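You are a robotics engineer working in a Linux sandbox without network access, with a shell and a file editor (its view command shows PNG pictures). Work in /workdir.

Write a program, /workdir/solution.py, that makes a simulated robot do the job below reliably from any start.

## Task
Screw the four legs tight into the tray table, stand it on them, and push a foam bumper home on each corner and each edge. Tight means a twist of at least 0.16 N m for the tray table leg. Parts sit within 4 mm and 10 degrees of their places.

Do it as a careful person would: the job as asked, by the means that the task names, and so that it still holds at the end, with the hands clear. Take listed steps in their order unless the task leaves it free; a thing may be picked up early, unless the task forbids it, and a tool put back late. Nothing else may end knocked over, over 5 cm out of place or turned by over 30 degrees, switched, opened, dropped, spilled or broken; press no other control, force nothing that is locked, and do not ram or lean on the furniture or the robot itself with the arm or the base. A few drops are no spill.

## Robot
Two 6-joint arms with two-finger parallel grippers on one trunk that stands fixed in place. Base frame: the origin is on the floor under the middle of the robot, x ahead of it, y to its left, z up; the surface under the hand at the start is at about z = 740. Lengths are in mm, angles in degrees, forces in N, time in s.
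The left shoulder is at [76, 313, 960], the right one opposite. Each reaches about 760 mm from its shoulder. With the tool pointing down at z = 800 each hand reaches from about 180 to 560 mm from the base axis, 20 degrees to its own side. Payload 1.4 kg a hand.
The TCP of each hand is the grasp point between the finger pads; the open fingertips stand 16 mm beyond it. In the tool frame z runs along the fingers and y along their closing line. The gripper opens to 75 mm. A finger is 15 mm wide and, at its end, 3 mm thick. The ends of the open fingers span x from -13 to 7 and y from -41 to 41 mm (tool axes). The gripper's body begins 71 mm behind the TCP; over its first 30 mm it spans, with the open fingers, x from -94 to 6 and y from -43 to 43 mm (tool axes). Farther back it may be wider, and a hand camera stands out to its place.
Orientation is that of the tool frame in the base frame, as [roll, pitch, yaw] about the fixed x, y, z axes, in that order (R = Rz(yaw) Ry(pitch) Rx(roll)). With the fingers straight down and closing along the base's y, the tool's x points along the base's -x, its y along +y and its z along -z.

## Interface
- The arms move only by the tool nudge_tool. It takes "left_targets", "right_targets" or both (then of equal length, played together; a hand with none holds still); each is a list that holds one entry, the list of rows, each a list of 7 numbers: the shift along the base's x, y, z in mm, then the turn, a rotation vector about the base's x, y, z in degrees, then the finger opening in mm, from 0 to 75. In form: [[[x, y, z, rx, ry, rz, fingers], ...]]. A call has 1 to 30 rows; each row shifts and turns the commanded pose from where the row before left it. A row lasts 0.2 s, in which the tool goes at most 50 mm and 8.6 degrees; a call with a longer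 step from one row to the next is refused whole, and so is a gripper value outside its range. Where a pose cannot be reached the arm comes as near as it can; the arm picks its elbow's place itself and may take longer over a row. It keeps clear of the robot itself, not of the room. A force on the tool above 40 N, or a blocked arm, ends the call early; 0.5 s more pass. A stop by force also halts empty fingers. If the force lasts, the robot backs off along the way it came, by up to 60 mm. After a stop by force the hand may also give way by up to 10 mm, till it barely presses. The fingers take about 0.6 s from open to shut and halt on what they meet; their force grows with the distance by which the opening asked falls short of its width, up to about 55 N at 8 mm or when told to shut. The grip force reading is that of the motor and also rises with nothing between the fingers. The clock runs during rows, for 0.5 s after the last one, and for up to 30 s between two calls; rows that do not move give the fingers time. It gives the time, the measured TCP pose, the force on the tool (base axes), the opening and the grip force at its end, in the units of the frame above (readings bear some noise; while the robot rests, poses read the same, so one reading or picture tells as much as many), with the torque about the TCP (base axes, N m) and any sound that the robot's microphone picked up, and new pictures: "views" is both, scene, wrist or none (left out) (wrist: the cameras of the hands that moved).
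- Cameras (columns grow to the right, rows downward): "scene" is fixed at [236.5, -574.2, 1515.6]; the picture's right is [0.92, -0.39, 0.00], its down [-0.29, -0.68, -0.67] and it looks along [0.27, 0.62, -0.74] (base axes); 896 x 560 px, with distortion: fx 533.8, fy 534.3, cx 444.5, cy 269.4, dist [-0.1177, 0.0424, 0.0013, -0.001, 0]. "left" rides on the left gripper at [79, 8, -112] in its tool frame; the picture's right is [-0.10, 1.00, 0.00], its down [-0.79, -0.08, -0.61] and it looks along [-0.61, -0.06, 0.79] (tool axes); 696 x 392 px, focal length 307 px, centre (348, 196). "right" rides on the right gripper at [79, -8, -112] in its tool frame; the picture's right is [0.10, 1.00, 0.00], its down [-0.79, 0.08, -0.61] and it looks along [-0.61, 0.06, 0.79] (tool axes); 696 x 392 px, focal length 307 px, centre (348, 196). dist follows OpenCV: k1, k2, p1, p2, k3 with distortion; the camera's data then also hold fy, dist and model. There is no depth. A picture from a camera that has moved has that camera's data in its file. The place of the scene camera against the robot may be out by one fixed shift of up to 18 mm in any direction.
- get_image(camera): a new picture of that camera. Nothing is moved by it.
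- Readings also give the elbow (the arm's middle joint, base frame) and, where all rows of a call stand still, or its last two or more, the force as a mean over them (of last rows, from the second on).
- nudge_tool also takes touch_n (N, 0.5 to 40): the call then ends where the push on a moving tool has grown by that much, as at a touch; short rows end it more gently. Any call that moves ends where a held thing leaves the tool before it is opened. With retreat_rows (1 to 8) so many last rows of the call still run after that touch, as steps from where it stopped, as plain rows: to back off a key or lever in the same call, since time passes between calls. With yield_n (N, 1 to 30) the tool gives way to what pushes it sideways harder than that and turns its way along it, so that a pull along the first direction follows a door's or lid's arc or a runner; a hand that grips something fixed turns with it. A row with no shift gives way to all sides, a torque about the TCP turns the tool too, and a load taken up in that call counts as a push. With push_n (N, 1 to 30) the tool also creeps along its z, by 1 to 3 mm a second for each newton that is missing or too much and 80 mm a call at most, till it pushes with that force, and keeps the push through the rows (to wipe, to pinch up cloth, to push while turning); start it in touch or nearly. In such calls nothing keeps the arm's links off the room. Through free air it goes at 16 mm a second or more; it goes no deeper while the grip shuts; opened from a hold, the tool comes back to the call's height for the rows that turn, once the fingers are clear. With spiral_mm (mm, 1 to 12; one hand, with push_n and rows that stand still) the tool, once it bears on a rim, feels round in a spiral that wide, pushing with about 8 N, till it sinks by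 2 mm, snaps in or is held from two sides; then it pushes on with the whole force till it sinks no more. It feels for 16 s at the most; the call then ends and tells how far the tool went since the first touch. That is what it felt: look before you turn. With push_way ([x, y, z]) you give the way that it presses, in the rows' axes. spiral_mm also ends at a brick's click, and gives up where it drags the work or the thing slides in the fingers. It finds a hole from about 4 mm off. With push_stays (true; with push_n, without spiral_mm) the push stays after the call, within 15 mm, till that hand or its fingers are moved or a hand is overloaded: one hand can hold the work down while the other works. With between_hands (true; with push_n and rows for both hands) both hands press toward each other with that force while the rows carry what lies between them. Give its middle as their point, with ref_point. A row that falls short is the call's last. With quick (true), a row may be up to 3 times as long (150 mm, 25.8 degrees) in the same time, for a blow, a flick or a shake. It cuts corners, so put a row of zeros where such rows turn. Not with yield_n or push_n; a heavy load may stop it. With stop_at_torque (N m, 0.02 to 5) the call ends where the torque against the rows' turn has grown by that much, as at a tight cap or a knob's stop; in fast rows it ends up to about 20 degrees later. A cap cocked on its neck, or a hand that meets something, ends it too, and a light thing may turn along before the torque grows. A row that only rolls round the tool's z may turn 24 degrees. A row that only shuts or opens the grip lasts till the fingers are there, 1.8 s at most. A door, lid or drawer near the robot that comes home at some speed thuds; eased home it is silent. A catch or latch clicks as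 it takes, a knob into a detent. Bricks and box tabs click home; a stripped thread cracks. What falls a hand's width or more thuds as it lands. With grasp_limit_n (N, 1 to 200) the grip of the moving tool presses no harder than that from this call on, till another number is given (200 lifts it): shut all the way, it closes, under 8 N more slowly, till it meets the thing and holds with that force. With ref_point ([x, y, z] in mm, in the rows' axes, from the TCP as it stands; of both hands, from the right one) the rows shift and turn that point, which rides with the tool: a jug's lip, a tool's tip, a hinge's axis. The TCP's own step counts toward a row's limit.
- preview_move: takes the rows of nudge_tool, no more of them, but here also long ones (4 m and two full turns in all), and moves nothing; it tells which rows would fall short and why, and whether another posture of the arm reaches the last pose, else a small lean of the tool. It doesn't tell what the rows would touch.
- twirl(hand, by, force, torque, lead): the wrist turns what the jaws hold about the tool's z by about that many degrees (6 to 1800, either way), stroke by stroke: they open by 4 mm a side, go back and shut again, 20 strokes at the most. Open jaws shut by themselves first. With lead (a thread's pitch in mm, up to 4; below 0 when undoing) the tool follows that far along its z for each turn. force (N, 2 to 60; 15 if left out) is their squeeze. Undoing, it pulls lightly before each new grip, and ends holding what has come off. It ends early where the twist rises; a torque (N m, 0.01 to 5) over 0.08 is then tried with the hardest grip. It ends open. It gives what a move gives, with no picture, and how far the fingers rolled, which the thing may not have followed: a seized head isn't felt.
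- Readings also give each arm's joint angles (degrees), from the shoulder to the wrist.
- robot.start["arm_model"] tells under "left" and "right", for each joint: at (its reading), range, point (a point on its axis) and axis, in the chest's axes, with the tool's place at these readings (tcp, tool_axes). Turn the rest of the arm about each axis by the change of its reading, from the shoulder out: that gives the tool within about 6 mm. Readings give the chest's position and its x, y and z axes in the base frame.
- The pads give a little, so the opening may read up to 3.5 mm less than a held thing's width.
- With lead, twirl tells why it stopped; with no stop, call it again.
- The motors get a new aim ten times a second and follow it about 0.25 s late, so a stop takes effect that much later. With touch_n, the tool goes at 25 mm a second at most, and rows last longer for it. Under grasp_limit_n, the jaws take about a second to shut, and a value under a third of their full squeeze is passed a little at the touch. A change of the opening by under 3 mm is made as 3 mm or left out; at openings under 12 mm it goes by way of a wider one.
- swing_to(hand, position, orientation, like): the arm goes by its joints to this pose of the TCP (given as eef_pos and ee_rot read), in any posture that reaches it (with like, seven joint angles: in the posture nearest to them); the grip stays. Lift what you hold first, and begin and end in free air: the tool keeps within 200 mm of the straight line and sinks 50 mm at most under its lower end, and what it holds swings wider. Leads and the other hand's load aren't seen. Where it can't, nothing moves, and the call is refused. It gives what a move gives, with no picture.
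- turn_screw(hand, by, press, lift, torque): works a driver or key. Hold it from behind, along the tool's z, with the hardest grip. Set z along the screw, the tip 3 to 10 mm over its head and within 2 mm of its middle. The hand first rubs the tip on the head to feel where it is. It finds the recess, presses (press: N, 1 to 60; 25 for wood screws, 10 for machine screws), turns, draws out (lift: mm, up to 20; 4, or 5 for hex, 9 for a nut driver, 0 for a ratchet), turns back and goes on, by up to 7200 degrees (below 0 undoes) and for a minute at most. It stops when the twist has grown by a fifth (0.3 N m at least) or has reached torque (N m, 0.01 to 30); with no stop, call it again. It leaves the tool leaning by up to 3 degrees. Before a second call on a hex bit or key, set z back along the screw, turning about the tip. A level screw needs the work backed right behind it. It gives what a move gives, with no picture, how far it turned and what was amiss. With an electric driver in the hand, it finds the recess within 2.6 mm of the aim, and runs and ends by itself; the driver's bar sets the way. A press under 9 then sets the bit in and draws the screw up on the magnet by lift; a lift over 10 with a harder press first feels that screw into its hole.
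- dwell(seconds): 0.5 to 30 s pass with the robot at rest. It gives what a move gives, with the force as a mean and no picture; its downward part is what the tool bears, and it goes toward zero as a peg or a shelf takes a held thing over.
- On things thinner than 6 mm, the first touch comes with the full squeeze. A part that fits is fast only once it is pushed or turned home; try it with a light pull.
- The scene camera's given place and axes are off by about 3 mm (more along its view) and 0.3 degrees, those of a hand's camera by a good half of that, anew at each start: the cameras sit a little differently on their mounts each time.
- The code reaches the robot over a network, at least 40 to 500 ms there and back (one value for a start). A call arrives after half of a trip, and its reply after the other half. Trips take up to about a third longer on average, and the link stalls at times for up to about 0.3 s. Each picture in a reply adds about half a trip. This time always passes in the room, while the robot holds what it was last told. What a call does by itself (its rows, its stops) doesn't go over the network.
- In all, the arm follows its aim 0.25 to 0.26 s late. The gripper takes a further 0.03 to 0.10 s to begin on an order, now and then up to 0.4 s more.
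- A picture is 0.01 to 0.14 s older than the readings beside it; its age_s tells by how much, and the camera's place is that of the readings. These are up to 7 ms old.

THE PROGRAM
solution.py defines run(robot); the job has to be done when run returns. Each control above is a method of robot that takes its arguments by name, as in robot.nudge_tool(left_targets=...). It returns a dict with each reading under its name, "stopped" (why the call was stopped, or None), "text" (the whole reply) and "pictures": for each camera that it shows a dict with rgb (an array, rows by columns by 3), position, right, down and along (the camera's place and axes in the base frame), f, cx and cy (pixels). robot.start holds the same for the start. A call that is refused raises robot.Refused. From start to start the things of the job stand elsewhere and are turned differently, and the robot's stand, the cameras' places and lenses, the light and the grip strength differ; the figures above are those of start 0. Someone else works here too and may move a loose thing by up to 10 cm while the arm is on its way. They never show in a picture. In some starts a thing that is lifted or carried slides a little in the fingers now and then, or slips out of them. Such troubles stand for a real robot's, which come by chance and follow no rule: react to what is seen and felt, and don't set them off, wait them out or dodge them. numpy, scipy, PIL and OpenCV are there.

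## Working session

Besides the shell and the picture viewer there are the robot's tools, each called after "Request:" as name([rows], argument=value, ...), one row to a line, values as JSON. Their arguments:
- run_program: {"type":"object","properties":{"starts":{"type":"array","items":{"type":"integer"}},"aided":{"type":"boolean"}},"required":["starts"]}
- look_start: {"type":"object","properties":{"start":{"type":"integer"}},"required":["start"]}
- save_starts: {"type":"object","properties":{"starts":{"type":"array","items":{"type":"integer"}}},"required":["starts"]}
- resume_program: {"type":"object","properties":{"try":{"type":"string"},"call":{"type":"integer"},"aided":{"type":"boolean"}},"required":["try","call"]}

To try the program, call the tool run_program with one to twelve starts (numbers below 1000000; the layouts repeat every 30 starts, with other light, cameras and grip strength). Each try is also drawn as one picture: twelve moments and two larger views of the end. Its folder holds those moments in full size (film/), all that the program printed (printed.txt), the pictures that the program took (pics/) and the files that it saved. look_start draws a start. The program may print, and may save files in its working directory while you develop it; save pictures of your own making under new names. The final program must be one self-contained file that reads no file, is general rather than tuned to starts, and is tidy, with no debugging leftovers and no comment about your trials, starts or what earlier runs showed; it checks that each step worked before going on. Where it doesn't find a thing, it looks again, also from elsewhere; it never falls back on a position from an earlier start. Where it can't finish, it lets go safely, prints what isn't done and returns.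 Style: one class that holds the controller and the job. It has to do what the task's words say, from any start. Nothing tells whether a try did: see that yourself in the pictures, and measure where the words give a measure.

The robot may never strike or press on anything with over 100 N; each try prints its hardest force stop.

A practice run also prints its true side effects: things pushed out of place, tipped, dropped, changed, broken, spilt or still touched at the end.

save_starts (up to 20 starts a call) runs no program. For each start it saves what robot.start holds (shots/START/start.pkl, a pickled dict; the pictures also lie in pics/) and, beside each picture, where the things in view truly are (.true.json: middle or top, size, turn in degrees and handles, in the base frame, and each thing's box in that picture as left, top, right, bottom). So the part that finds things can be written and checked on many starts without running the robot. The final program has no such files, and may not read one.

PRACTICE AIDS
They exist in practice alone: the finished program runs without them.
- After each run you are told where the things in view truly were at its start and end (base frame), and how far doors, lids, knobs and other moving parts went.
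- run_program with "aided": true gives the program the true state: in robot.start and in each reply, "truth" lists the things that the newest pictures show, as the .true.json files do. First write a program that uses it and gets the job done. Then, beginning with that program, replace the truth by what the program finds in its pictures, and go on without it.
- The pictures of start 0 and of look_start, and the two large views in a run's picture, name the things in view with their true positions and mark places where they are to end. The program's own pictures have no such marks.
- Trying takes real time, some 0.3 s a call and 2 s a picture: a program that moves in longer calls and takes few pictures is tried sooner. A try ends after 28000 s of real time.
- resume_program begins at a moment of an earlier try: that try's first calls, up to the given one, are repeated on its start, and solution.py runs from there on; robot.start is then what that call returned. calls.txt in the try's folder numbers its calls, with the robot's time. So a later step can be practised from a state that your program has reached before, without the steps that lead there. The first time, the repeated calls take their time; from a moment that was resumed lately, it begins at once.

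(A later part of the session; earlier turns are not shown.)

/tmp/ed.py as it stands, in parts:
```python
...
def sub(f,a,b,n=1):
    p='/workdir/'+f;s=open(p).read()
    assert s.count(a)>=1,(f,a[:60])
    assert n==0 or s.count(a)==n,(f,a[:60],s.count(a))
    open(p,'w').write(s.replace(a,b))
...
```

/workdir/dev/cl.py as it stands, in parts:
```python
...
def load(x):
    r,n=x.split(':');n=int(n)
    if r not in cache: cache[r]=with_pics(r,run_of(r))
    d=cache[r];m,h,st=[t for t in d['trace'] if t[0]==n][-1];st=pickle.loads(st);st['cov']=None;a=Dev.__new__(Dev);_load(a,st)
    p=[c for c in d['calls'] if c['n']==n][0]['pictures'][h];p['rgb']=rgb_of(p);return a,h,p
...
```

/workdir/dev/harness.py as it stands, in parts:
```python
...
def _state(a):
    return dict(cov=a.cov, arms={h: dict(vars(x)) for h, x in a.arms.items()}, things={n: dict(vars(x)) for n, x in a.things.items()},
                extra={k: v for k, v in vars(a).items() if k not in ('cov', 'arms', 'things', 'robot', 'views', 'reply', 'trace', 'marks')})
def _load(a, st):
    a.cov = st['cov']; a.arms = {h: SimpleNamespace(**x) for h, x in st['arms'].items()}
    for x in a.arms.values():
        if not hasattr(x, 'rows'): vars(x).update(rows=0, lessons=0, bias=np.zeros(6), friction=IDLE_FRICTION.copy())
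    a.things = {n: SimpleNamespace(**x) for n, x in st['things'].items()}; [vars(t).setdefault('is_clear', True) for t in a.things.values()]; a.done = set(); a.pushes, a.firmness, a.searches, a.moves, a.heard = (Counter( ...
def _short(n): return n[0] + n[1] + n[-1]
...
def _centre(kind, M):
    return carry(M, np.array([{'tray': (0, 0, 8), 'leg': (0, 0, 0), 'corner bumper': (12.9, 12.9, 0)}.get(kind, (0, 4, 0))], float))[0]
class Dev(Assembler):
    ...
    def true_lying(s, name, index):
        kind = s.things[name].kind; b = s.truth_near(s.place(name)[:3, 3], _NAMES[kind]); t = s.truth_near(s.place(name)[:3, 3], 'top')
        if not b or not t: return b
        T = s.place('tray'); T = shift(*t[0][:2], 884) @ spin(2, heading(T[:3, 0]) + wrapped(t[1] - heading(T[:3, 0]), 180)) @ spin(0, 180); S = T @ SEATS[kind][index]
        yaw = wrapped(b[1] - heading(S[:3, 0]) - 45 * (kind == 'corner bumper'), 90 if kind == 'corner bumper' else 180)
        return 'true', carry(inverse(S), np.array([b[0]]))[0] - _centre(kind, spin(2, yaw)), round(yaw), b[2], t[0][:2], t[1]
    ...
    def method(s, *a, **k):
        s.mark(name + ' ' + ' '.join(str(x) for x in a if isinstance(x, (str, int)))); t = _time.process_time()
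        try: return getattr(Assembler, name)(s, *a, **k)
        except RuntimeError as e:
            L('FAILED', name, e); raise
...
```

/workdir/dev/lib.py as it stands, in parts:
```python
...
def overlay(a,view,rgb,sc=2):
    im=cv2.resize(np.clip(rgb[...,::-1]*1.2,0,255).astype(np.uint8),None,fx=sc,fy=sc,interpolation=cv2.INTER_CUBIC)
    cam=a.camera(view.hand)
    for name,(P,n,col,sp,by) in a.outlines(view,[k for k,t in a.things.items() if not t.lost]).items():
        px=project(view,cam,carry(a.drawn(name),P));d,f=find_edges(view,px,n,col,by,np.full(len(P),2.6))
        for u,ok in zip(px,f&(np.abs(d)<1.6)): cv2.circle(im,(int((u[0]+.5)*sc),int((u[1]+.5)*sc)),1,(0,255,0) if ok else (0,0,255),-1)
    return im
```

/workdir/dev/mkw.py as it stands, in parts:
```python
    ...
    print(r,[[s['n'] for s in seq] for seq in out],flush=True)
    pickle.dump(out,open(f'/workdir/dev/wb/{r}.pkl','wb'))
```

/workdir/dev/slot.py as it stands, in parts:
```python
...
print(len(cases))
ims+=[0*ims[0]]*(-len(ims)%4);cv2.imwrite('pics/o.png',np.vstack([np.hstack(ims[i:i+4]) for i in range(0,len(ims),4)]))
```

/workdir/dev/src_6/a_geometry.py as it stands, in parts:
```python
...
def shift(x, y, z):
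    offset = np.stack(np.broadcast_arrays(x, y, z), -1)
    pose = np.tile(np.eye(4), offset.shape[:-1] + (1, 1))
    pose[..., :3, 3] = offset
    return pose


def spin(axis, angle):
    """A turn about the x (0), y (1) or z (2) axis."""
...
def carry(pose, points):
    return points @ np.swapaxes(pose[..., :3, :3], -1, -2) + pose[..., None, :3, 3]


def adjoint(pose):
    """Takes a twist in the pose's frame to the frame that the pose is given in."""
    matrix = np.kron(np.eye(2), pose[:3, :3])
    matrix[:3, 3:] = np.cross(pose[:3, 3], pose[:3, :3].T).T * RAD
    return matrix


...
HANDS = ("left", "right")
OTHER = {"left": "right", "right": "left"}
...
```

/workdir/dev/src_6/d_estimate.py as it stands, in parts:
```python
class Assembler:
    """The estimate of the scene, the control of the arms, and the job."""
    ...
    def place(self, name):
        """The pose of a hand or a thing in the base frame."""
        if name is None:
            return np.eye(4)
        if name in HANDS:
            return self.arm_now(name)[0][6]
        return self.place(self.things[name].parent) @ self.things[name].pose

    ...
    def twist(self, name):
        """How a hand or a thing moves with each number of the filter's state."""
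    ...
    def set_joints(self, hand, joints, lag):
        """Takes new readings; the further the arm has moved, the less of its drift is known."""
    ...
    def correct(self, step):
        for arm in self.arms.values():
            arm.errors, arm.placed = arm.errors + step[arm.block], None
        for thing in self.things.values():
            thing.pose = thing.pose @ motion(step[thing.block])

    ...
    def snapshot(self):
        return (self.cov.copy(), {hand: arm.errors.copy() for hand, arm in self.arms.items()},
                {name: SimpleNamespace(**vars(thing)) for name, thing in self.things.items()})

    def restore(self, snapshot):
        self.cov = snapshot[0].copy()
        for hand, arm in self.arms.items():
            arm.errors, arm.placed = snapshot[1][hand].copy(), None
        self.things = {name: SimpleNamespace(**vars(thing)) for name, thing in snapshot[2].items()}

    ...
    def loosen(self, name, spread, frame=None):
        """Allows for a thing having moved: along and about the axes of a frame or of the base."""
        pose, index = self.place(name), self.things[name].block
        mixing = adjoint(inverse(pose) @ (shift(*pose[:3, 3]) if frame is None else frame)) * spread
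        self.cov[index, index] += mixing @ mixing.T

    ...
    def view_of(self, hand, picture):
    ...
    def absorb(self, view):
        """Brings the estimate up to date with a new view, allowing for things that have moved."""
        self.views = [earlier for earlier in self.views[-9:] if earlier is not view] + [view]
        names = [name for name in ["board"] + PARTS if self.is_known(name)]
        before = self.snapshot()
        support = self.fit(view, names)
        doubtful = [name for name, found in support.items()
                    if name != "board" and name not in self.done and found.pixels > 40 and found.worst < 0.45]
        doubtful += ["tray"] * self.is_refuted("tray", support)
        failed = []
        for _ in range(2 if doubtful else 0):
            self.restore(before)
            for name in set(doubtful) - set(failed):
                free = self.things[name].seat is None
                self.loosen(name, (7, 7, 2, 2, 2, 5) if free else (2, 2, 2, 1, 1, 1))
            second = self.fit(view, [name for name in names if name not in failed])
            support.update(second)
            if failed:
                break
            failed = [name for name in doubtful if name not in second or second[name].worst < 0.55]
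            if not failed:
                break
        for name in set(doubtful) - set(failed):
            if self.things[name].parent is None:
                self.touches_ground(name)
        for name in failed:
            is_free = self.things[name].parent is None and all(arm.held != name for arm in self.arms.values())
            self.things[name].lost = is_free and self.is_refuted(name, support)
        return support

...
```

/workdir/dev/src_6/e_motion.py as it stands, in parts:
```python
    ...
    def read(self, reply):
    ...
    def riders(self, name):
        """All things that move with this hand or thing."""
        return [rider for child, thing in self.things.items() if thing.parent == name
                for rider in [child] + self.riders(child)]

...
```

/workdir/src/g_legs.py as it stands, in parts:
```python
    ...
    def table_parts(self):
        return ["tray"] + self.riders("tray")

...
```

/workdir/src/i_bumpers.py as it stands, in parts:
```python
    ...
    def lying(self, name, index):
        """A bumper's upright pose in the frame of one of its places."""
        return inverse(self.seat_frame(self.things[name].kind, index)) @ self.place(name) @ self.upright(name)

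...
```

```bash
cd /workdir; cat > dev/ew.py <<'EOF'
"""ew.py METHOD [runs]: chains watch_bumper over the saved sequences"""
exec(open('/workdir/dev/lib.py').read())
_REC=SimpleNamespace(n=0,t=0,truth=None)
if os.path.exists('dev/ewx.py'): exec(open('dev/ewx.py').read())
class W(Dev):
    def pictures(s,*hands): return [s.view_of(h,dict(rgb=cv2.imread(s.files[h])[...,::-1].copy())) for h in hands]
    def absorb(s,view):
        r=Assembler.absorb(s,view); s.sup[view.hand]=r; return r
def chain_of(seq,method):
    a=W.__new__(W);a.views=[];a.trace=[];a.marks={};_load(a,pickle.loads(seq[0]['pre']));out=[]
    for k,w in enumerate(seq):
        st=pickle.loads(w['pre'])
        for h in HANDS:
            x=st['arms'][h]
            if k: a.set_joints(h,x['joints'],x['lag'])
            a.arms[h].width=x['width'];a.arms[h].opening=x['opening']
        a.files=w['files'];a.reply=dict(truth=w['truth']);a.sup={};a.k=k;a.regripped=k and a.arms[w['hand']].width>26>pickle.loads(seq[k-1]['pre'])['arms'][w['hand']]['width']
        ly=method(a,w['hand'],w['index']);t=a.true_lying(w['name'],w['index']);kind=a.things[w['name']].kind
        e=carry(ly,_centre(kind,np.eye(4))[None])[0]-_centre(kind,spin(2,t[2]))-t[1] if t and t[0]=='true' else np.full(3,np.nan)
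        q=[a.sup[h].get(w['name']) for h in (w['hand'],OTHER[w['hand']])]
        out.append((w['n'],e,[(x.pixels,x.share,x.worst) if x else (0,0,0) for x in q],a.arms[w['hand']].width,_pickle.dumps(_state(a))))
    return out
if __name__=='__main__':
    m=globals().get(sys.argv[1]) or getattr(Assembler,sys.argv[1]);E=[];Q=[];res={}
    for f in sorted(glob.glob('dev/wb/*.pkl')):
        r=os.path.basename(f)[:-4]
        if sys.argv[2:] and r[9:] not in sys.argv[2:]: continue
        for seq in pickle.load(open(f,'rb')):
            if not seq: continue
            o=chain_of(seq,m);res[r,seq[0]['n']]=o;E+=[x[1] for x in o[1:]];Q+=[[y[1] for y in x[2]] for x in o[1:]]
            if max(np.abs(x[1][1:]).max() for x in o[1:])>3.6 or min(y[1] for x in o for y in x[2] if y[0]>30)<.6:
                print(r[9:],seq[0]['hand'][0],_short(seq[0]['name']),' | '.join(f"{x[0]}:{x[1][0]:.0f},{x[1][1]:.0f},{x[1][2]:.0f} "+' '.join(f'{y[0]:.0f}/{y[1]:.2f}/{y[2]:.1f}' for y in x[2]) for x in o),flush=True)
    E=np.array(E);print('mean',np.nanmean(E,0),'sd',np.nanstd(E,0),'>4',(np.abs(E-np.nanmedian(E,0))>4).sum(0),'n',len(E),'share',np.mean(Q,0).round(3).tolist())
    pickle.dump(res,open(f'/tmp/ew_{sys.argv[1]}.pkl','wb'))
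EOF
sleep 240; cat /tmp/mk0.txt /tmp/mk1.txt | grep ^063 | cut -c1-20; ls dev/wb
```

```text
063_start2 [[330, 33
063_start18 [[310, 3
063_start21 [[399, 4
063_start8 [[291, 29
063_start14 [[303, 3
063_start11 [[321, 3
063_start15 [[302, 3
063_start23 [[377, 3
063_start6 [[315, 31
063_start20 [[287, 2
063_start11.pkl
063_start14.pkl
063_start15.pkl
063_start18.pkl
063_start2.pkl
063_start20.pkl
063_start21.pkl
063_start23.pkl
063_start5.pkl
063_start6.pkl
063_start8.pkl
```

```bash
cd /workdir; export OMP_NUM_THREADS=1 OPENBLAS_NUM_THREADS=1; cat > dev/ewx.py <<'EOF'
def mk(first,regrip,later):
    def m(s,hand,index):
        name=s.arms[hand].held
        s.loosen(name,first if s.k==0 else regrip if s.regripped else later,s.place(hand))
        s.loosen("tray",(1.5,1.5,0,0,0,0.6))
        for view in s.pictures(hand,OTHER[hand]): s.absorb(view)
        return s.lying(name,index)
    return m
A=mk((2,1,3.5,2,3,2),(2,1,3,2,3,2),(1,.5,1.5,1,1.5,1))
EOF
(python3 dev/ew.py A > /tmp/a.txt 2>&1 &) ; time python3 dev/ew.py watch_bumper; sleep 5; cat /tmp/a.txt
```

```text
18 l lo1 507:-1,2,1 521/0.98/1.0 244/0.89/0.9 | 510:9,6,5 427/1.00/1.0 155/0.86/0.8 | 513:-1,1,2 373/0.96/0.9 95/0.68/0.6 | 516:2,2,3 324/0.98/1.0 205/0.98/1.0
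2 l co3 364:-0,1,-2 381/0.84/0.7 138/0.97/1.0 | 367:-1,2,-0 394/0.98/1.0 94/0.89/0.8 | 370:0,-0,0 536/0.99/1.0 92/0.65/0.7 | 372:-0,1,0 532/1.00/1.0 90/0.56/0.5
2 r co4 441:-0,2,-0 555/0.91/0.8 22/0.47/0.4 | 444:2,4,1 569/1.00/1.0 53/1.00/1.0 | 447:-2,3,1 535/1.00/1.0 132/0.86/0.7
2 r lo1 469:-1,2,8 422/0.97/1.0 499/0.83/0.3 | 472:6,16,6 408/1.00/1.0 261/0.94/0.6 | 475:6,3,11 344/0.93/0.9 154/0.15/0.2
21 r co1 462:-1,4,1 96/1.00/1.0 119/1.00/1.0 | 465:6,9,2 126/0.76/0.7 80/0.88/0.8 | 468:0,3,0 108/0.89/0.9 76/0.90/0.8 | 472:-0,1,-0 127/1.00/1.0 65/0.93/0.9 | 475:-0,1,0 113/0.93/0.9 91/0.91/0.8
23 l lo2 548:-0,1,0 401/1.00/1.0 141/0.98/1.0 | 551:1,4,1 412/0.98/0.9 68/1.00/1.0 | 554:-2,0,3 339/0.96/0.9 7/0.00/0.5
6 l lo2 511:-1,1,-0 234/0.99/1.0 180/0.92/0.9 | 514:-1,1,0 259/1.00/1.0 76/0.56/0.6 | 517:-4,1,0 254/1.00/1.0 56/1.00/1.0
8 l co4 317:2,-0,-0 355/0.98/1.0 118/1.00/1.0 | 320:1,-1,1 421/0.96/0.9 95/0.56/0.5 | 323:1,-1,1 530/1.00/1.0 121/0.65/0.7
8 l lo1 469:1,1,-0 408/1.00/1.0 227/0.94/0.9 | 472:6,4,2 421/0.97/1.0 152/0.91/0.9 | 475:10,6,6 414/0.98/1.0 144/1.00/1.0
mean [0.2 0.5 0.7] sd [2.4 1.9 1.3] >4 [18  5  4] n 180 share [0.966, 0.886]
11 r co2 391:-0,1,-0 132/0.89/0.8 147/1.00/1.0 | 394:7,7,2 165/0.98/1.0 88/0.82/0.7 | 397:2,-0,0 145/0.95/0.9 101/0.90/0.9
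11 l sh1 662:2,-0,-0 248/1.00/1.0 305/0.94/0.9 | 665:7,13,4 207/1.00/1.0 139/0.97/0.9 | 668:5,9,3 252/1.00/1.0 223/0.85/0.8
14 l lo1 439:4,6,3 392/1.00/1.0 196/0.93/0.9 | 441:3,1,2 333/0.98/1.0 142/0.93/0.9 | 444:-3,1,4 420/0.94/0.7 168/0.96/0.9 | 447:1,1,4 391/1.00/1.0 202/0.97/0.9 | 450:3,1,3 302/0.99/1.0 404/1.00/1.0
14 r sh2 522:-2,-0,0 223/0.98/1.0 36/0.61/0.4 | 525:-3,0,6 224/1.00/1.0 192/0.67/0.5 | 528:-1,4,2 234/1.00/1.0 205/0.95/0.8
18 l lo1 507:-1,2,1 514/1.00/1.0 242/0.90/0.9 | 510:9,6,5 426/0.98/1.0 143/0.90/0.9 | 513:-1,0,2 392/0.94/0.9 95/0.70/0.6 | 516:1,2,3 313/0.96/0.9 203/1.00/1.0
2 l co3 364:-0,1,-2 374/0.82/0.6 146/0.97/1.0 | 367:-1,2,-0 402/0.99/1.0 94/0.89/0.8 | 370:0,-0,0 536/0.99/1.0 92/0.65/0.7 | 372:-0,1,0 532/1.00/1.0 90/0.56/0.5
2 r co4 441:-0,2,-0 557/0.91/0.8 22/0.47/0.4 | 444:2,4,1 571/1.00/1.0 61/0.87/0.8 | 447:-2,3,1 567/1.00/1.0 132/0.86/0.7
2 r lo1 469:-2,2,8 408/0.98/1.0 502/0.80/0.3 | 472:6,18,7 408/1.00/1.0 261/0.95/0.7 | 475:6,2,10 360/0.93/0.9 150/0.19/0.2
2 l sh2 645:1,0,-0 240/0.98/0.9 156/0.77/0.5 | 648:2,0,2 235/0.94/0.9 245/0.47/0.5 | 651:3,11,5 240/0.94/0.9 243/0.96/0.9
21 r co1 462:-1,4,1 96/0.94/0.9 119/1.00/1.0 | 465:7,10,2 124/0.98/0.9 84/0.90/0.8 | 468:1,3,0 115/0.83/0.8 72/0.89/0.8 | 472:-0,1,-0 127/1.00/1.0 65/1.00/1.0 | 475:-0,1,0 114/0.93/0.9 94/0.88/0.7
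23 l lo2 548:-2,1,1 405/1.00/1.0 138/1.00/1.0 | 551:-0,5,2 410/1.00/1.0 70/1.00/1.0 | 554:-5,-0,4 332/1.00/1.0 7/0.00/0.5
23 l sh2 637:1,-0,0 235/0.98/1.0 306/0.90/0.6 | 640:3,-1,4 236/0.94/0.9 254/0.56/0.5 | 643:3,-1,4 253/1.00/1.0 88/0.48/0.5
5 r sh2 506:-2,1,0 192/1.00/1.0 138/1.00/1.0 | 509:-2,-0,1 224/0.86/0.8 129/0.58/0.5 | 512:-1,-0,-0 237/0.95/0.9 136/0.98/0.9
6 r sh2 558:-1,-0,-1 255/0.98/1.0 224/1.00/1.0 | 561:-6,10,3 270/0.89/0.9 148/0.98/1.0 | 564:-1,1,-0 260/0.93/0.9 212/1.00/1.0
8 l lo1 469:2,1,-0 412/1.00/1.0 230/0.93/0.9 | 472:7,4,2 406/0.99/1.0 152/0.91/0.9 | 475:10,6,6 405/1.00/1.0 140/0.96/0.8
8 r sh2 496:-3,-1,-0 233/1.00/1.0 261/0.94/0.9 | 499:-6,10,3 233/0.99/1.0 128/0.97/0.9 | 502:-2,0,0 244/0.91/0.9 173/0.98/0.7
mean [0.2 0.9 0.9] sd [2.8 2.7 1.5] >4 [24 11  6] n 180 share [0.976, 0.876]
real	1m39.780s
user	1m28.960s
sys	0m1.699s
```

```bash
cd /workdir; cat > dev/ewv.py <<'EOF'
"""ewv.py METHOD start:n ..."""
exec(open('/workdir/dev/lib.py').read())
res=pickle.load(open(f'/tmp/ew_{sys.argv[1]}.pkl','rb'));ims=[]
for x in sys.argv[2:]:
    r,n=x.split(':');r='063_start'+r;n=int(n)
    w=[w for seq in pickle.load(open(f'dev/wb/{r}.pkl','rb')) for w in seq if w['n']==n][0]
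    o=[y for (rr,_),v in res.items() if rr==r for y in v if y[0]==n][0]
    a=Dev.__new__(Dev);_load(a,pickle.loads(o[4]))
    for h in (w['hand'],OTHER[w['hand']]):
        rgb=cv2.imread(w['files'][h])[...,::-1].copy();im=overlay(a,a.view_of(h,dict(rgb=rgb)),rgb,1);cv2.putText(im,f'{x}{h[0]}',(5,20),0,.7,(255,255,255),2);ims.append(im)
cv2.imwrite('pics/o.png',np.vstack([np.hstack(ims[i:i+2]) for i in range(0,len(ims),2)]))
EOF
python3 dev/ewv.py A 11:665 2:472 18:510 8:475
```

```text
(no output)
```

View /workdir/pics/o.png

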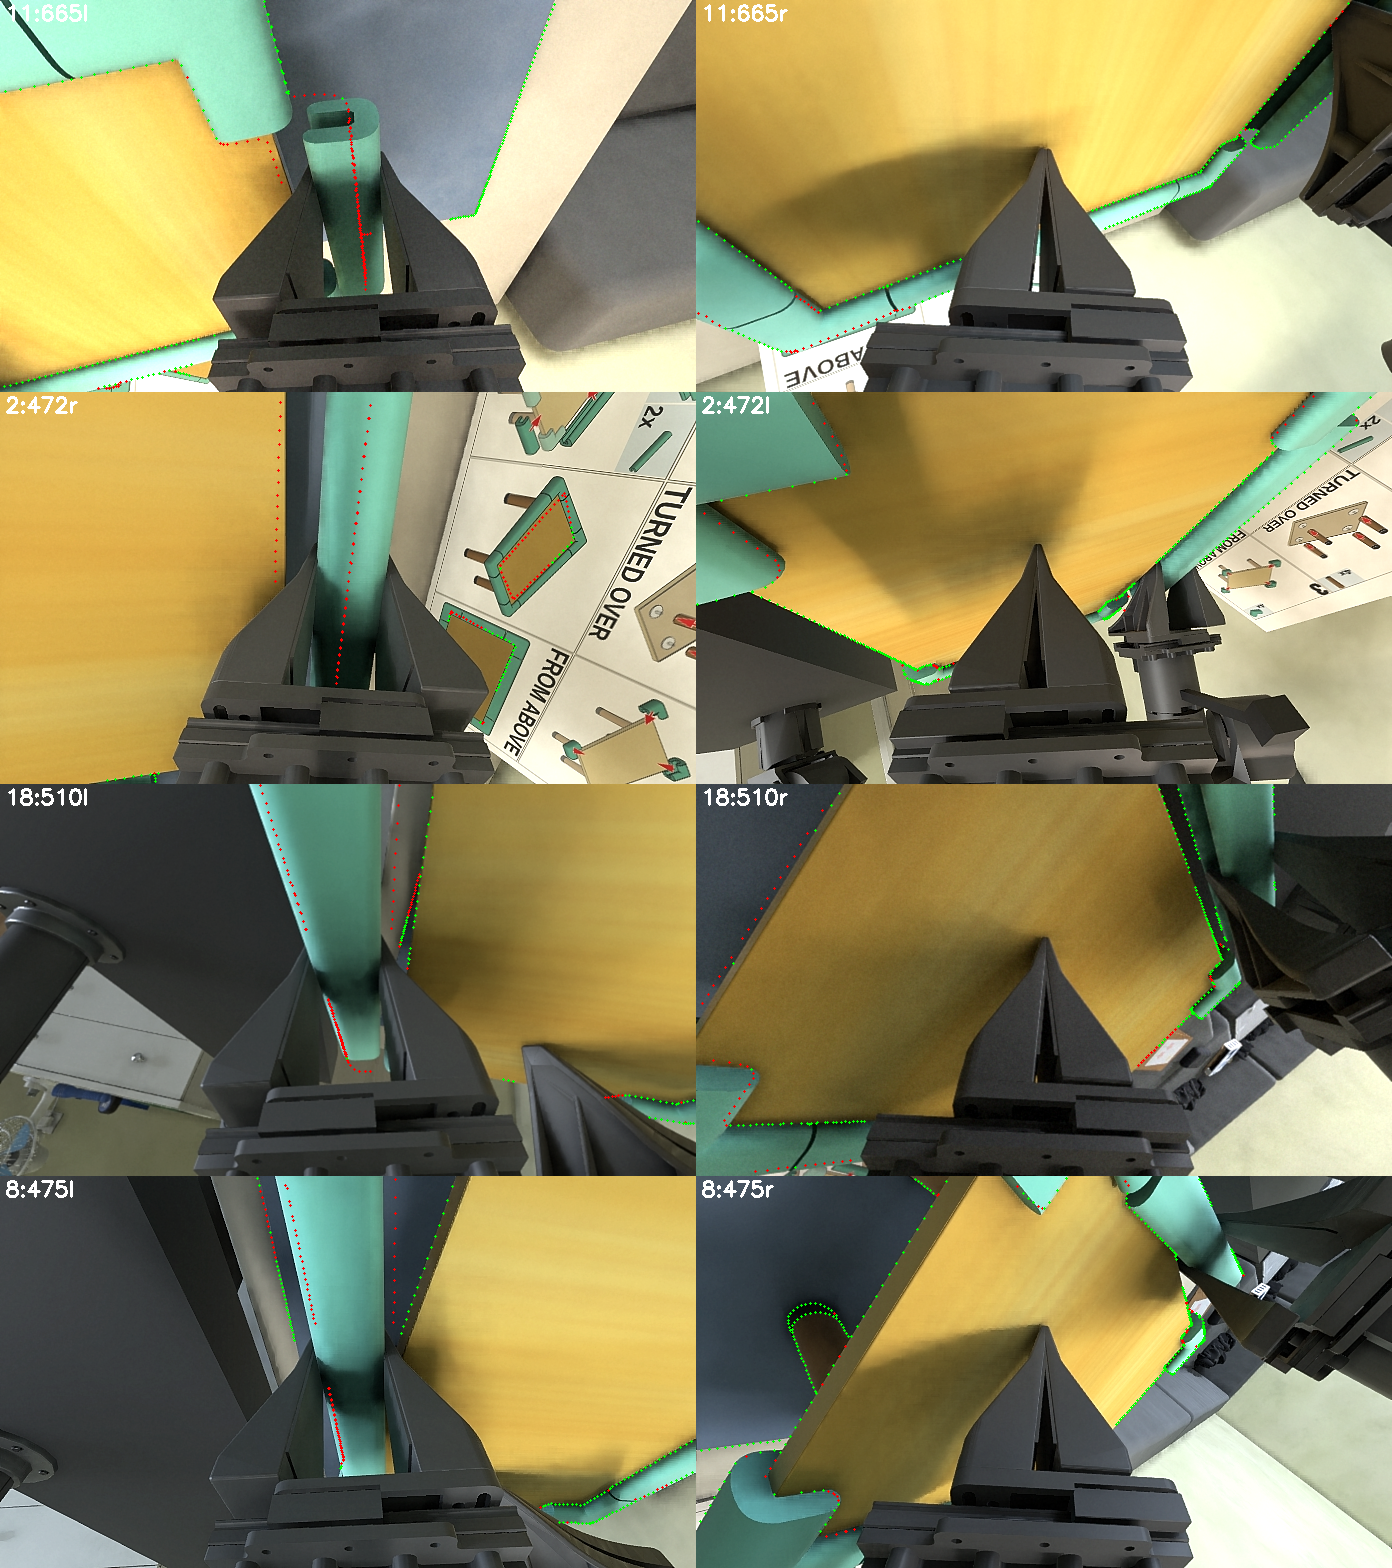

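```bash
cd /workdir; export OMP_NUM_THREADS=1 OPENBLAS_NUM_THREADS=1; cat > /tmp/e3.py <<'EOF'
exec(open('/workdir/dev/ed.py').read())
sub('src/d_estimate.py','''        doubtful = [name for name, found in support.items()
                    if name != "board" and name not in self.done and found.pixels > 40 and found.worst < 0.45]
''','''        settled = ["board", *self.done, *self.riders(OTHER[view.hand])]
        doubtful = [name for name, found in support.items()
                    if name not in settled and found.pixels > 40 and found.worst < 0.45]
''')
EOF
python3 /tmp/e3.py; cat >> dev/ewx.py <<'EOF'
def merit_of(s,supports,names): return sum(f.pixels*(2*f.share-1) for sup in supports for n,f in sup.items() if n in names)
def mkc(spread,offs,lim=.6):
    def m(s,hand,index):
        name=s.arms[hand].held;views=s.pictures(hand,OTHER[hand])
        s.loosen(name,spread,s.place(hand));s.loosen("tray",(1.5,1.5,0,0,0,0.6))
        before,results=s.snapshot(),[]
        for deeper in offs:
            s.restore(before);s.things[name].pose=shift(*deeper*s.arms[hand].lens[:3,2])@s.things[name].pose
            sup=[s.absorb(v) for v in views]
            results.append((merit_of(s,sup,[name]+s.table_parts()),s.snapshot(),dict(s.sup)))
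            if name not in sup[1] or sup[1][name].worst>lim: break
        _,st,s.sup=max(results,key=lambda r:r[0]);s.restore(st)
        return s.lying(name,index)
    return m
C=mkc((1.5,.5,1.5,1,2,1),(0,9,-9))
EOF
(python3 dev/ew.py C > /tmp/a.txt 2>&1 &) ; python3 dev/ew.py watch_bumper; sleep 25; cat /tmp/a.txt
```

```text
11 r co2 391:0,1,-1 138/0.85/0.7 153/1.00/1.0 | 394:1,1,3 160/0.96/0.9 86/0.23/0.2 | 397:1,-0,0 147/0.95/0.9 91/1.00/1.0
11 l lo1 558:3,1,-0 478/1.00/1.0 154/0.79/0.7 | 561:4,0,-0 461/1.00/1.0 73/0.11/0.1 | 564:3,0,0 492/1.00/1.0 106/1.00/1.0
14 l lo1 439:0,1,2 368/1.00/1.0 179/0.37/0.3 | 441:1,0,1 351/0.98/1.0 124/0.45/0.4 | 444:-0,1,3 313/1.00/1.0 169/0.94/0.9 | 447:1,2,5 394/1.00/1.0 210/0.78/0.4 | 450:5,3,5 363/1.00/1.0 281/0.93/0.6
18 l lo1 507:-1,2,1 521/0.98/1.0 244/0.89/0.9 | 510:-1,1,2 427/1.00/1.0 131/0.36/0.3 | 513:-2,-0,2 380/0.98/1.0 91/0.73/0.6 | 516:0,2,2 302/1.00/1.0 214/0.98/1.0
2 l co3 364:-0,1,-2 381/0.84/0.7 138/0.97/1.0 | 367:-1,2,-0 394/0.98/1.0 94/0.89/0.8 | 370:0,-0,0 536/0.99/1.0 92/0.65/0.7 | 372:-0,1,0 532/1.00/1.0 90/0.56/0.5
2 r co4 441:-0,2,-0 555/0.91/0.8 22/0.47/0.4 | 444:-1,3,1 569/1.00/1.0 58/0.43/0.3 | 447:-2,3,1 572/1.00/1.0 132/0.83/0.7
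2 r lo1 469:-1,2,8 422/0.97/1.0 444/0.07/0.1 | 472:0,3,8 408/1.00/1.0 234/0.08/0.1 | 475:1,1,10 360/0.96/0.9 73/0.06/0.1
21 r co1 462:-1,4,1 96/1.00/1.0 119/1.00/1.0 | 465:-1,4,4 126/0.76/0.7 62/0.20/0.2 | 468:-0,5,5 112/0.58/0.5 53/0.48/0.4 | 472:-0,4,4 127/0.63/0.6 63/0.28/0.2 | 475:-0,1,1 112/0.93/0.9 88/0.90/0.8
23 l co4 405:0,1,-1 409/0.99/1.0 154/1.00/1.0 | 408:0,2,0 551/1.00/1.0 88/0.82/0.8 | 411:-0,1,1 553/1.00/1.0 109/0.51/0.3
23 l lo2 548:-0,1,0 401/1.00/1.0 141/0.98/1.0 | 551:-1,1,2 412/0.98/0.9 53/0.05/0.1 | 554:-4,0,2 328/1.00/1.0 10/0.00/0.4
5 l lo1 387:3,2,-1 249/1.00/1.0 124/0.92/0.9 | 390:1,-0,0 261/1.00/1.0 78/0.43/0.4 | 393:-3,1,1 273/0.97/0.9 69/0.51/0.5
6 l lo2 511:-1,1,-0 234/0.99/1.0 180/0.92/0.9 | 514:-1,1,0 259/1.00/1.0 76/0.56/0.6 | 517:-4,1,0 254/1.00/1.0 56/1.00/1.0
8 l co4 317:2,-0,-0 355/0.98/1.0 118/1.00/1.0 | 320:1,-1,1 421/0.96/0.9 95/0.56/0.5 | 323:1,-1,1 530/1.00/1.0 121/0.65/0.7
8 r co1 389:1,1,-1 360/0.93/0.9 124/0.94/0.9 | 392:-0,1,0 368/1.00/1.0 96/0.17/0.1 | 395:-1,0,0 324/0.96/1.0 156/0.83/0.8 | 397:-0,-1,1 309/1.00/1.0 162/0.77/0.7
8 l lo1 469:1,1,-0 408/1.00/1.0 227/0.94/0.9 | 472:2,1,1 421/0.97/1.0 139/0.28/0.2 | 475:3,1,1 412/1.00/1.0 138/0.45/0.3
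mean [-0.1  0.3  0.7] sd [1.9 1.3 1.3] >4 [12  2  5] n 180 share [0.964, 0.831]
11 r co2 391:0,1,-1 132/0.84/0.6 154/1.00/1.0 | 394:1,1,3 163/0.96/0.9 82/0.25/0.2 | 397:1,0,1 141/1.00/1.0 96/0.84/0.8
11 l lo1 558:4,1,-0 478/1.00/1.0 154/0.81/0.8 | 561:3,0,-0 459/0.99/0.9 76/0.20/0.1 | 564:3,0,0 507/1.00/1.0 106/1.00/1.0
14 l lo1 439:0,1,2 368/1.00/1.0 179/0.37/0.3 | 441:-6,1,2 331/0.98/1.0 150/0.89/0.9 | 444:-8,1,3 293/1.00/1.0 169/1.00/1.0 | 447:3,3,5 387/1.00/1.0 218/0.78/0.5 | 450:8,4,6 359/1.00/1.0 288/1.00/1.0
18 r co3 377:-1,2,-2 384/0.88/0.8 100/0.80/0.8 | 380:-2,2,-0 388/1.00/1.0 73/0.60/0.5 | 383:1,-0,1 388/1.00/1.0 177/0.70/0.6
18 l lo1 507:-1,2,1 521/0.98/1.0 242/0.90/0.9 | 510:5,1,1 425/1.00/1.0 126/0.38/0.3 | 513:3,1,2 387/1.00/1.0 99/0.64/0.6 | 516:4,3,2 321/0.99/1.0 219/0.98/1.0
2 r co4 441:-0,2,-0 557/0.91/0.8 22/0.47/0.4 | 444:-1,3,1 571/1.00/1.0 58/0.43/0.3 | 447:-2,3,1 573/1.00/1.0 132/0.83/0.7
2 r lo1 469:1,2,6 408/1.00/1.0 446/0.36/0.3 | 472:1,3,5 408/1.00/1.0 231/0.58/0.6 | 475:5,2,8 344/0.95/1.0 37/0.20/0.3
21 r co1 462:-1,4,1 96/1.00/1.0 119/1.00/1.0 | 465:-1,5,5 129/0.98/0.9 66/0.12/0.2 | 468:-0,1,-1 113/0.94/0.8 58/0.92/0.8 | 472:-0,1,-1 129/0.95/0.8 75/1.00/1.0 | 475:0,1,-0 111/0.87/0.6 103/0.95/0.8
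23 l lo2 548:-1,1,0 405/1.00/1.0 140/1.00/1.0 | 551:-0,1,3 399/1.00/1.0 53/0.10/0.1 | 554:3,2,1 339/0.98/1.0 22/1.00/1.0
23 l sh2 637:1,-0,0 235/0.98/1.0 308/0.90/0.7 | 640:3,-1,3 241/0.93/0.9 254/0.58/0.6 | 643:0,0,-1 252/0.83/0.8 222/0.97/1.0
6 l lo2 511:-1,1,-0 237/0.99/1.0 181/0.93/0.9 | 514:-3,1,0 260/1.00/1.0 68/0.51/0.5 | 517:-6,2,1 261/1.00/1.0 55/1.00/1.0
8 l co4 317:2,-0,-0 362/0.96/1.0 118/1.00/1.0 | 320:1,-1,1 421/0.96/0.9 95/0.56/0.5 | 323:1,-1,1 530/1.00/1.0 121/0.65/0.7
8 r co1 389:1,1,-1 352/0.93/0.9 125/0.94/0.9 | 392:-1,1,1 371/1.00/1.0 84/0.19/0.2 | 395:-1,0,0 316/0.96/1.0 156/0.83/0.8 | 397:-0,-1,1 309/1.00/1.0 162/0.77/0.7
8 l lo1 469:1,1,-0 412/1.00/1.0 227/0.94/0.9 | 472:9,-0,-1 426/0.97/1.0 134/0.56/0.5 | 475:11,3,1 416/0.97/1.0 160/0.50/0.4
```

```bash
cd /workdir; python3 dev/ewv.py C 2:469 2:475 14:439 14:447
```

```text
(no output)
```

View /workdir/pics/o.png

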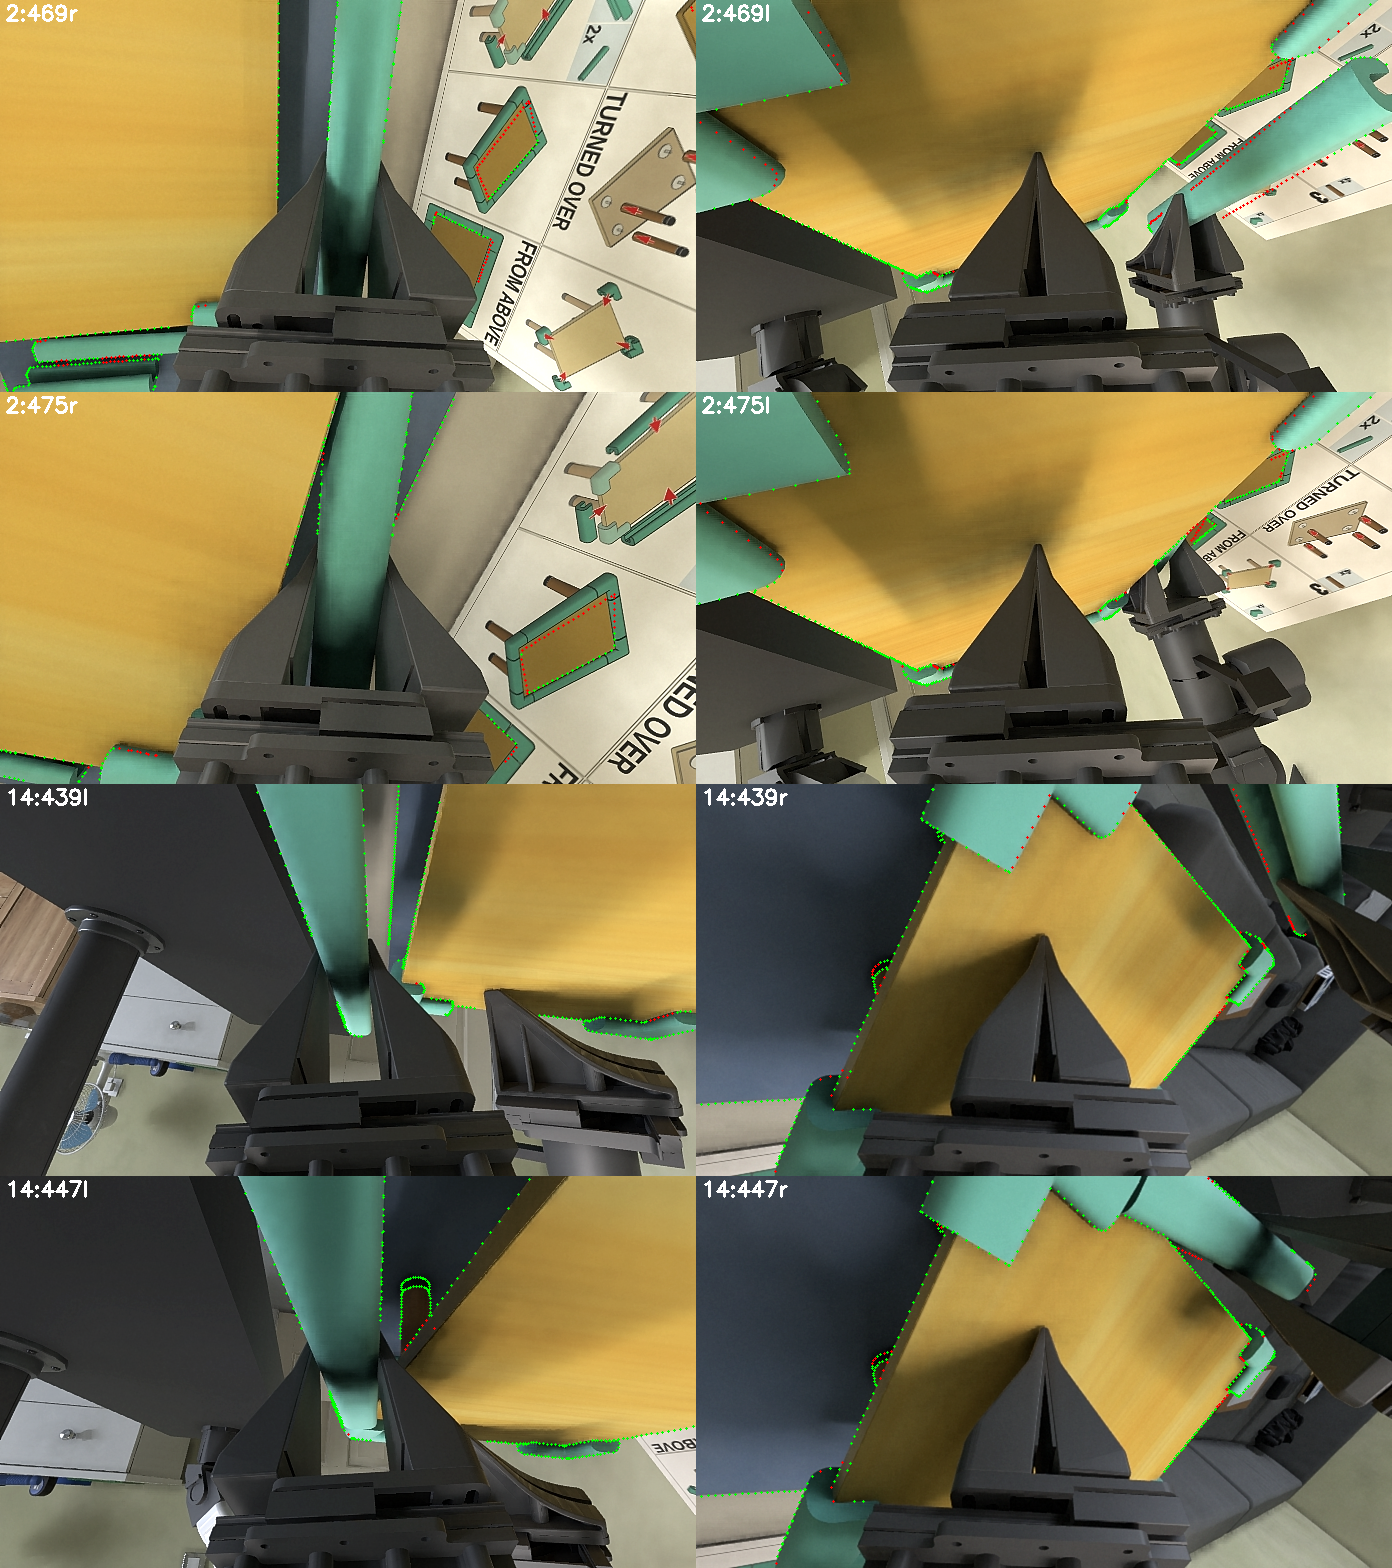

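```bash
cd /workdir; export OMP_NUM_THREADS=1 OPENBLAS_NUM_THREADS=1; cat >> dev/ewx.py <<'EOF'
def mkd(spread,offs,lim=.6):
    def m(s,hand,index):
        name=s.arms[hand].held;own,other=s.pictures(hand,OTHER[hand])
        s.loosen(name,spread,s.place(hand));s.loosen("tray",(1.5,1.5,0,0,0,0.6))
        s.absorb(own)
        before,results=s.snapshot(),[]
        rising=(adjoint(shift(*-s.place(name)[:3,3]))@(s.twist(name)-s.twist("tray")))[2]
        for up in offs:
            s.restore(before);s.correct(up*s.cov@rising/(rising@s.cov@rising))
            sup=[s.absorb(other)]
            if not up and (name not in sup[0] or sup[0][name].worst>lim or sup[0][name].pixels<100): return s.lying(name,index)
            sup.append(s.absorb(own))
            results.append((merit_of(s,sup,[name]+s.table_parts()),s.snapshot(),dict(s.sup)))
        if VERB: print('   sd',np.sqrt(rising@before[0]@rising).round(1),[round(r[0]) for r in results])
        _,st,s.sup=max(results,key=lambda r:r[0]);s.restore(st)
        return s.lying(name,index)
    return m
D=mkd((1,.5,1,1,1.5,1),(0,-5,-10,5))
VERB=bool(os.environ.get('V'))
EOF
V=1 python3 dev/ew.py D 2 14 | grep -v look;  python3 dev/ewv.py D 2:469 2:472 2:475
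```

```text
   sd 0.3 [1782, 1851, 1326, 1282]
   sd 0.3 [1859, 1864, 1725, 1799]
   sd 0.3 [1608, 1551, 1350, 1832]
14 l lo1 439:6,-0,-2 393/0.96/0.6 185/0.67/0.3 | 441:17,-2,-5 407/0.96/0.6 135/0.70/0.6 | 444:5,-0,2 434/0.93/0.5 214/0.59/0.4 | 447:2,0,1 401/1.00/1.0 228/1.00/1.0 | 450:1,0,1 359/1.00/1.0 313/1.00/1.0
   sd 0.3 [1328, 1333, 1050, 962]
14 l lo2 481:2,0,-1 484/1.00/1.0 160/0.90/0.9 | 484:-4,0,-3 460/1.00/1.0 98/0.58/0.2 | 487:-4,-1,-1 485/0.98/1.0 143/0.80/0.8
   sd 0.7 [1658, 1652, 1167, 1411]
2 l co3 364:-0,1,-2 381/0.84/0.7 138/0.97/1.0 | 367:-1,2,-0 394/0.98/1.0 94/0.89/0.8 | 370:0,-0,0 536/0.99/1.0 92/0.65/0.7 | 372:-0,1,0 532/1.00/1.0 90/0.56/0.5
2 r co4 441:-0,2,-0 555/0.91/0.8 22/0.47/0.4 | 444:-1,3,1 569/1.00/1.0 58/0.43/0.3 | 447:-2,3,1 572/1.00/1.0 132/0.83/0.7
   sd 0.7 [847, 1616, 1586, 898]
2 r lo1 469:-0,2,1 432/0.98/1.0 471/0.96/0.8 | 472:-0,3,3 408/1.00/1.0 219/0.97/0.7 | 475:2,2,8 360/0.93/0.9 41/0.00/0.1
   sd 0.8 [1687, 1687, 1291, 1448]
mean [0.1 0.2 0.5] sd [3.7 1.4 1.8] >4 [6 0 2] n 35 share [0.967, 0.822]
```

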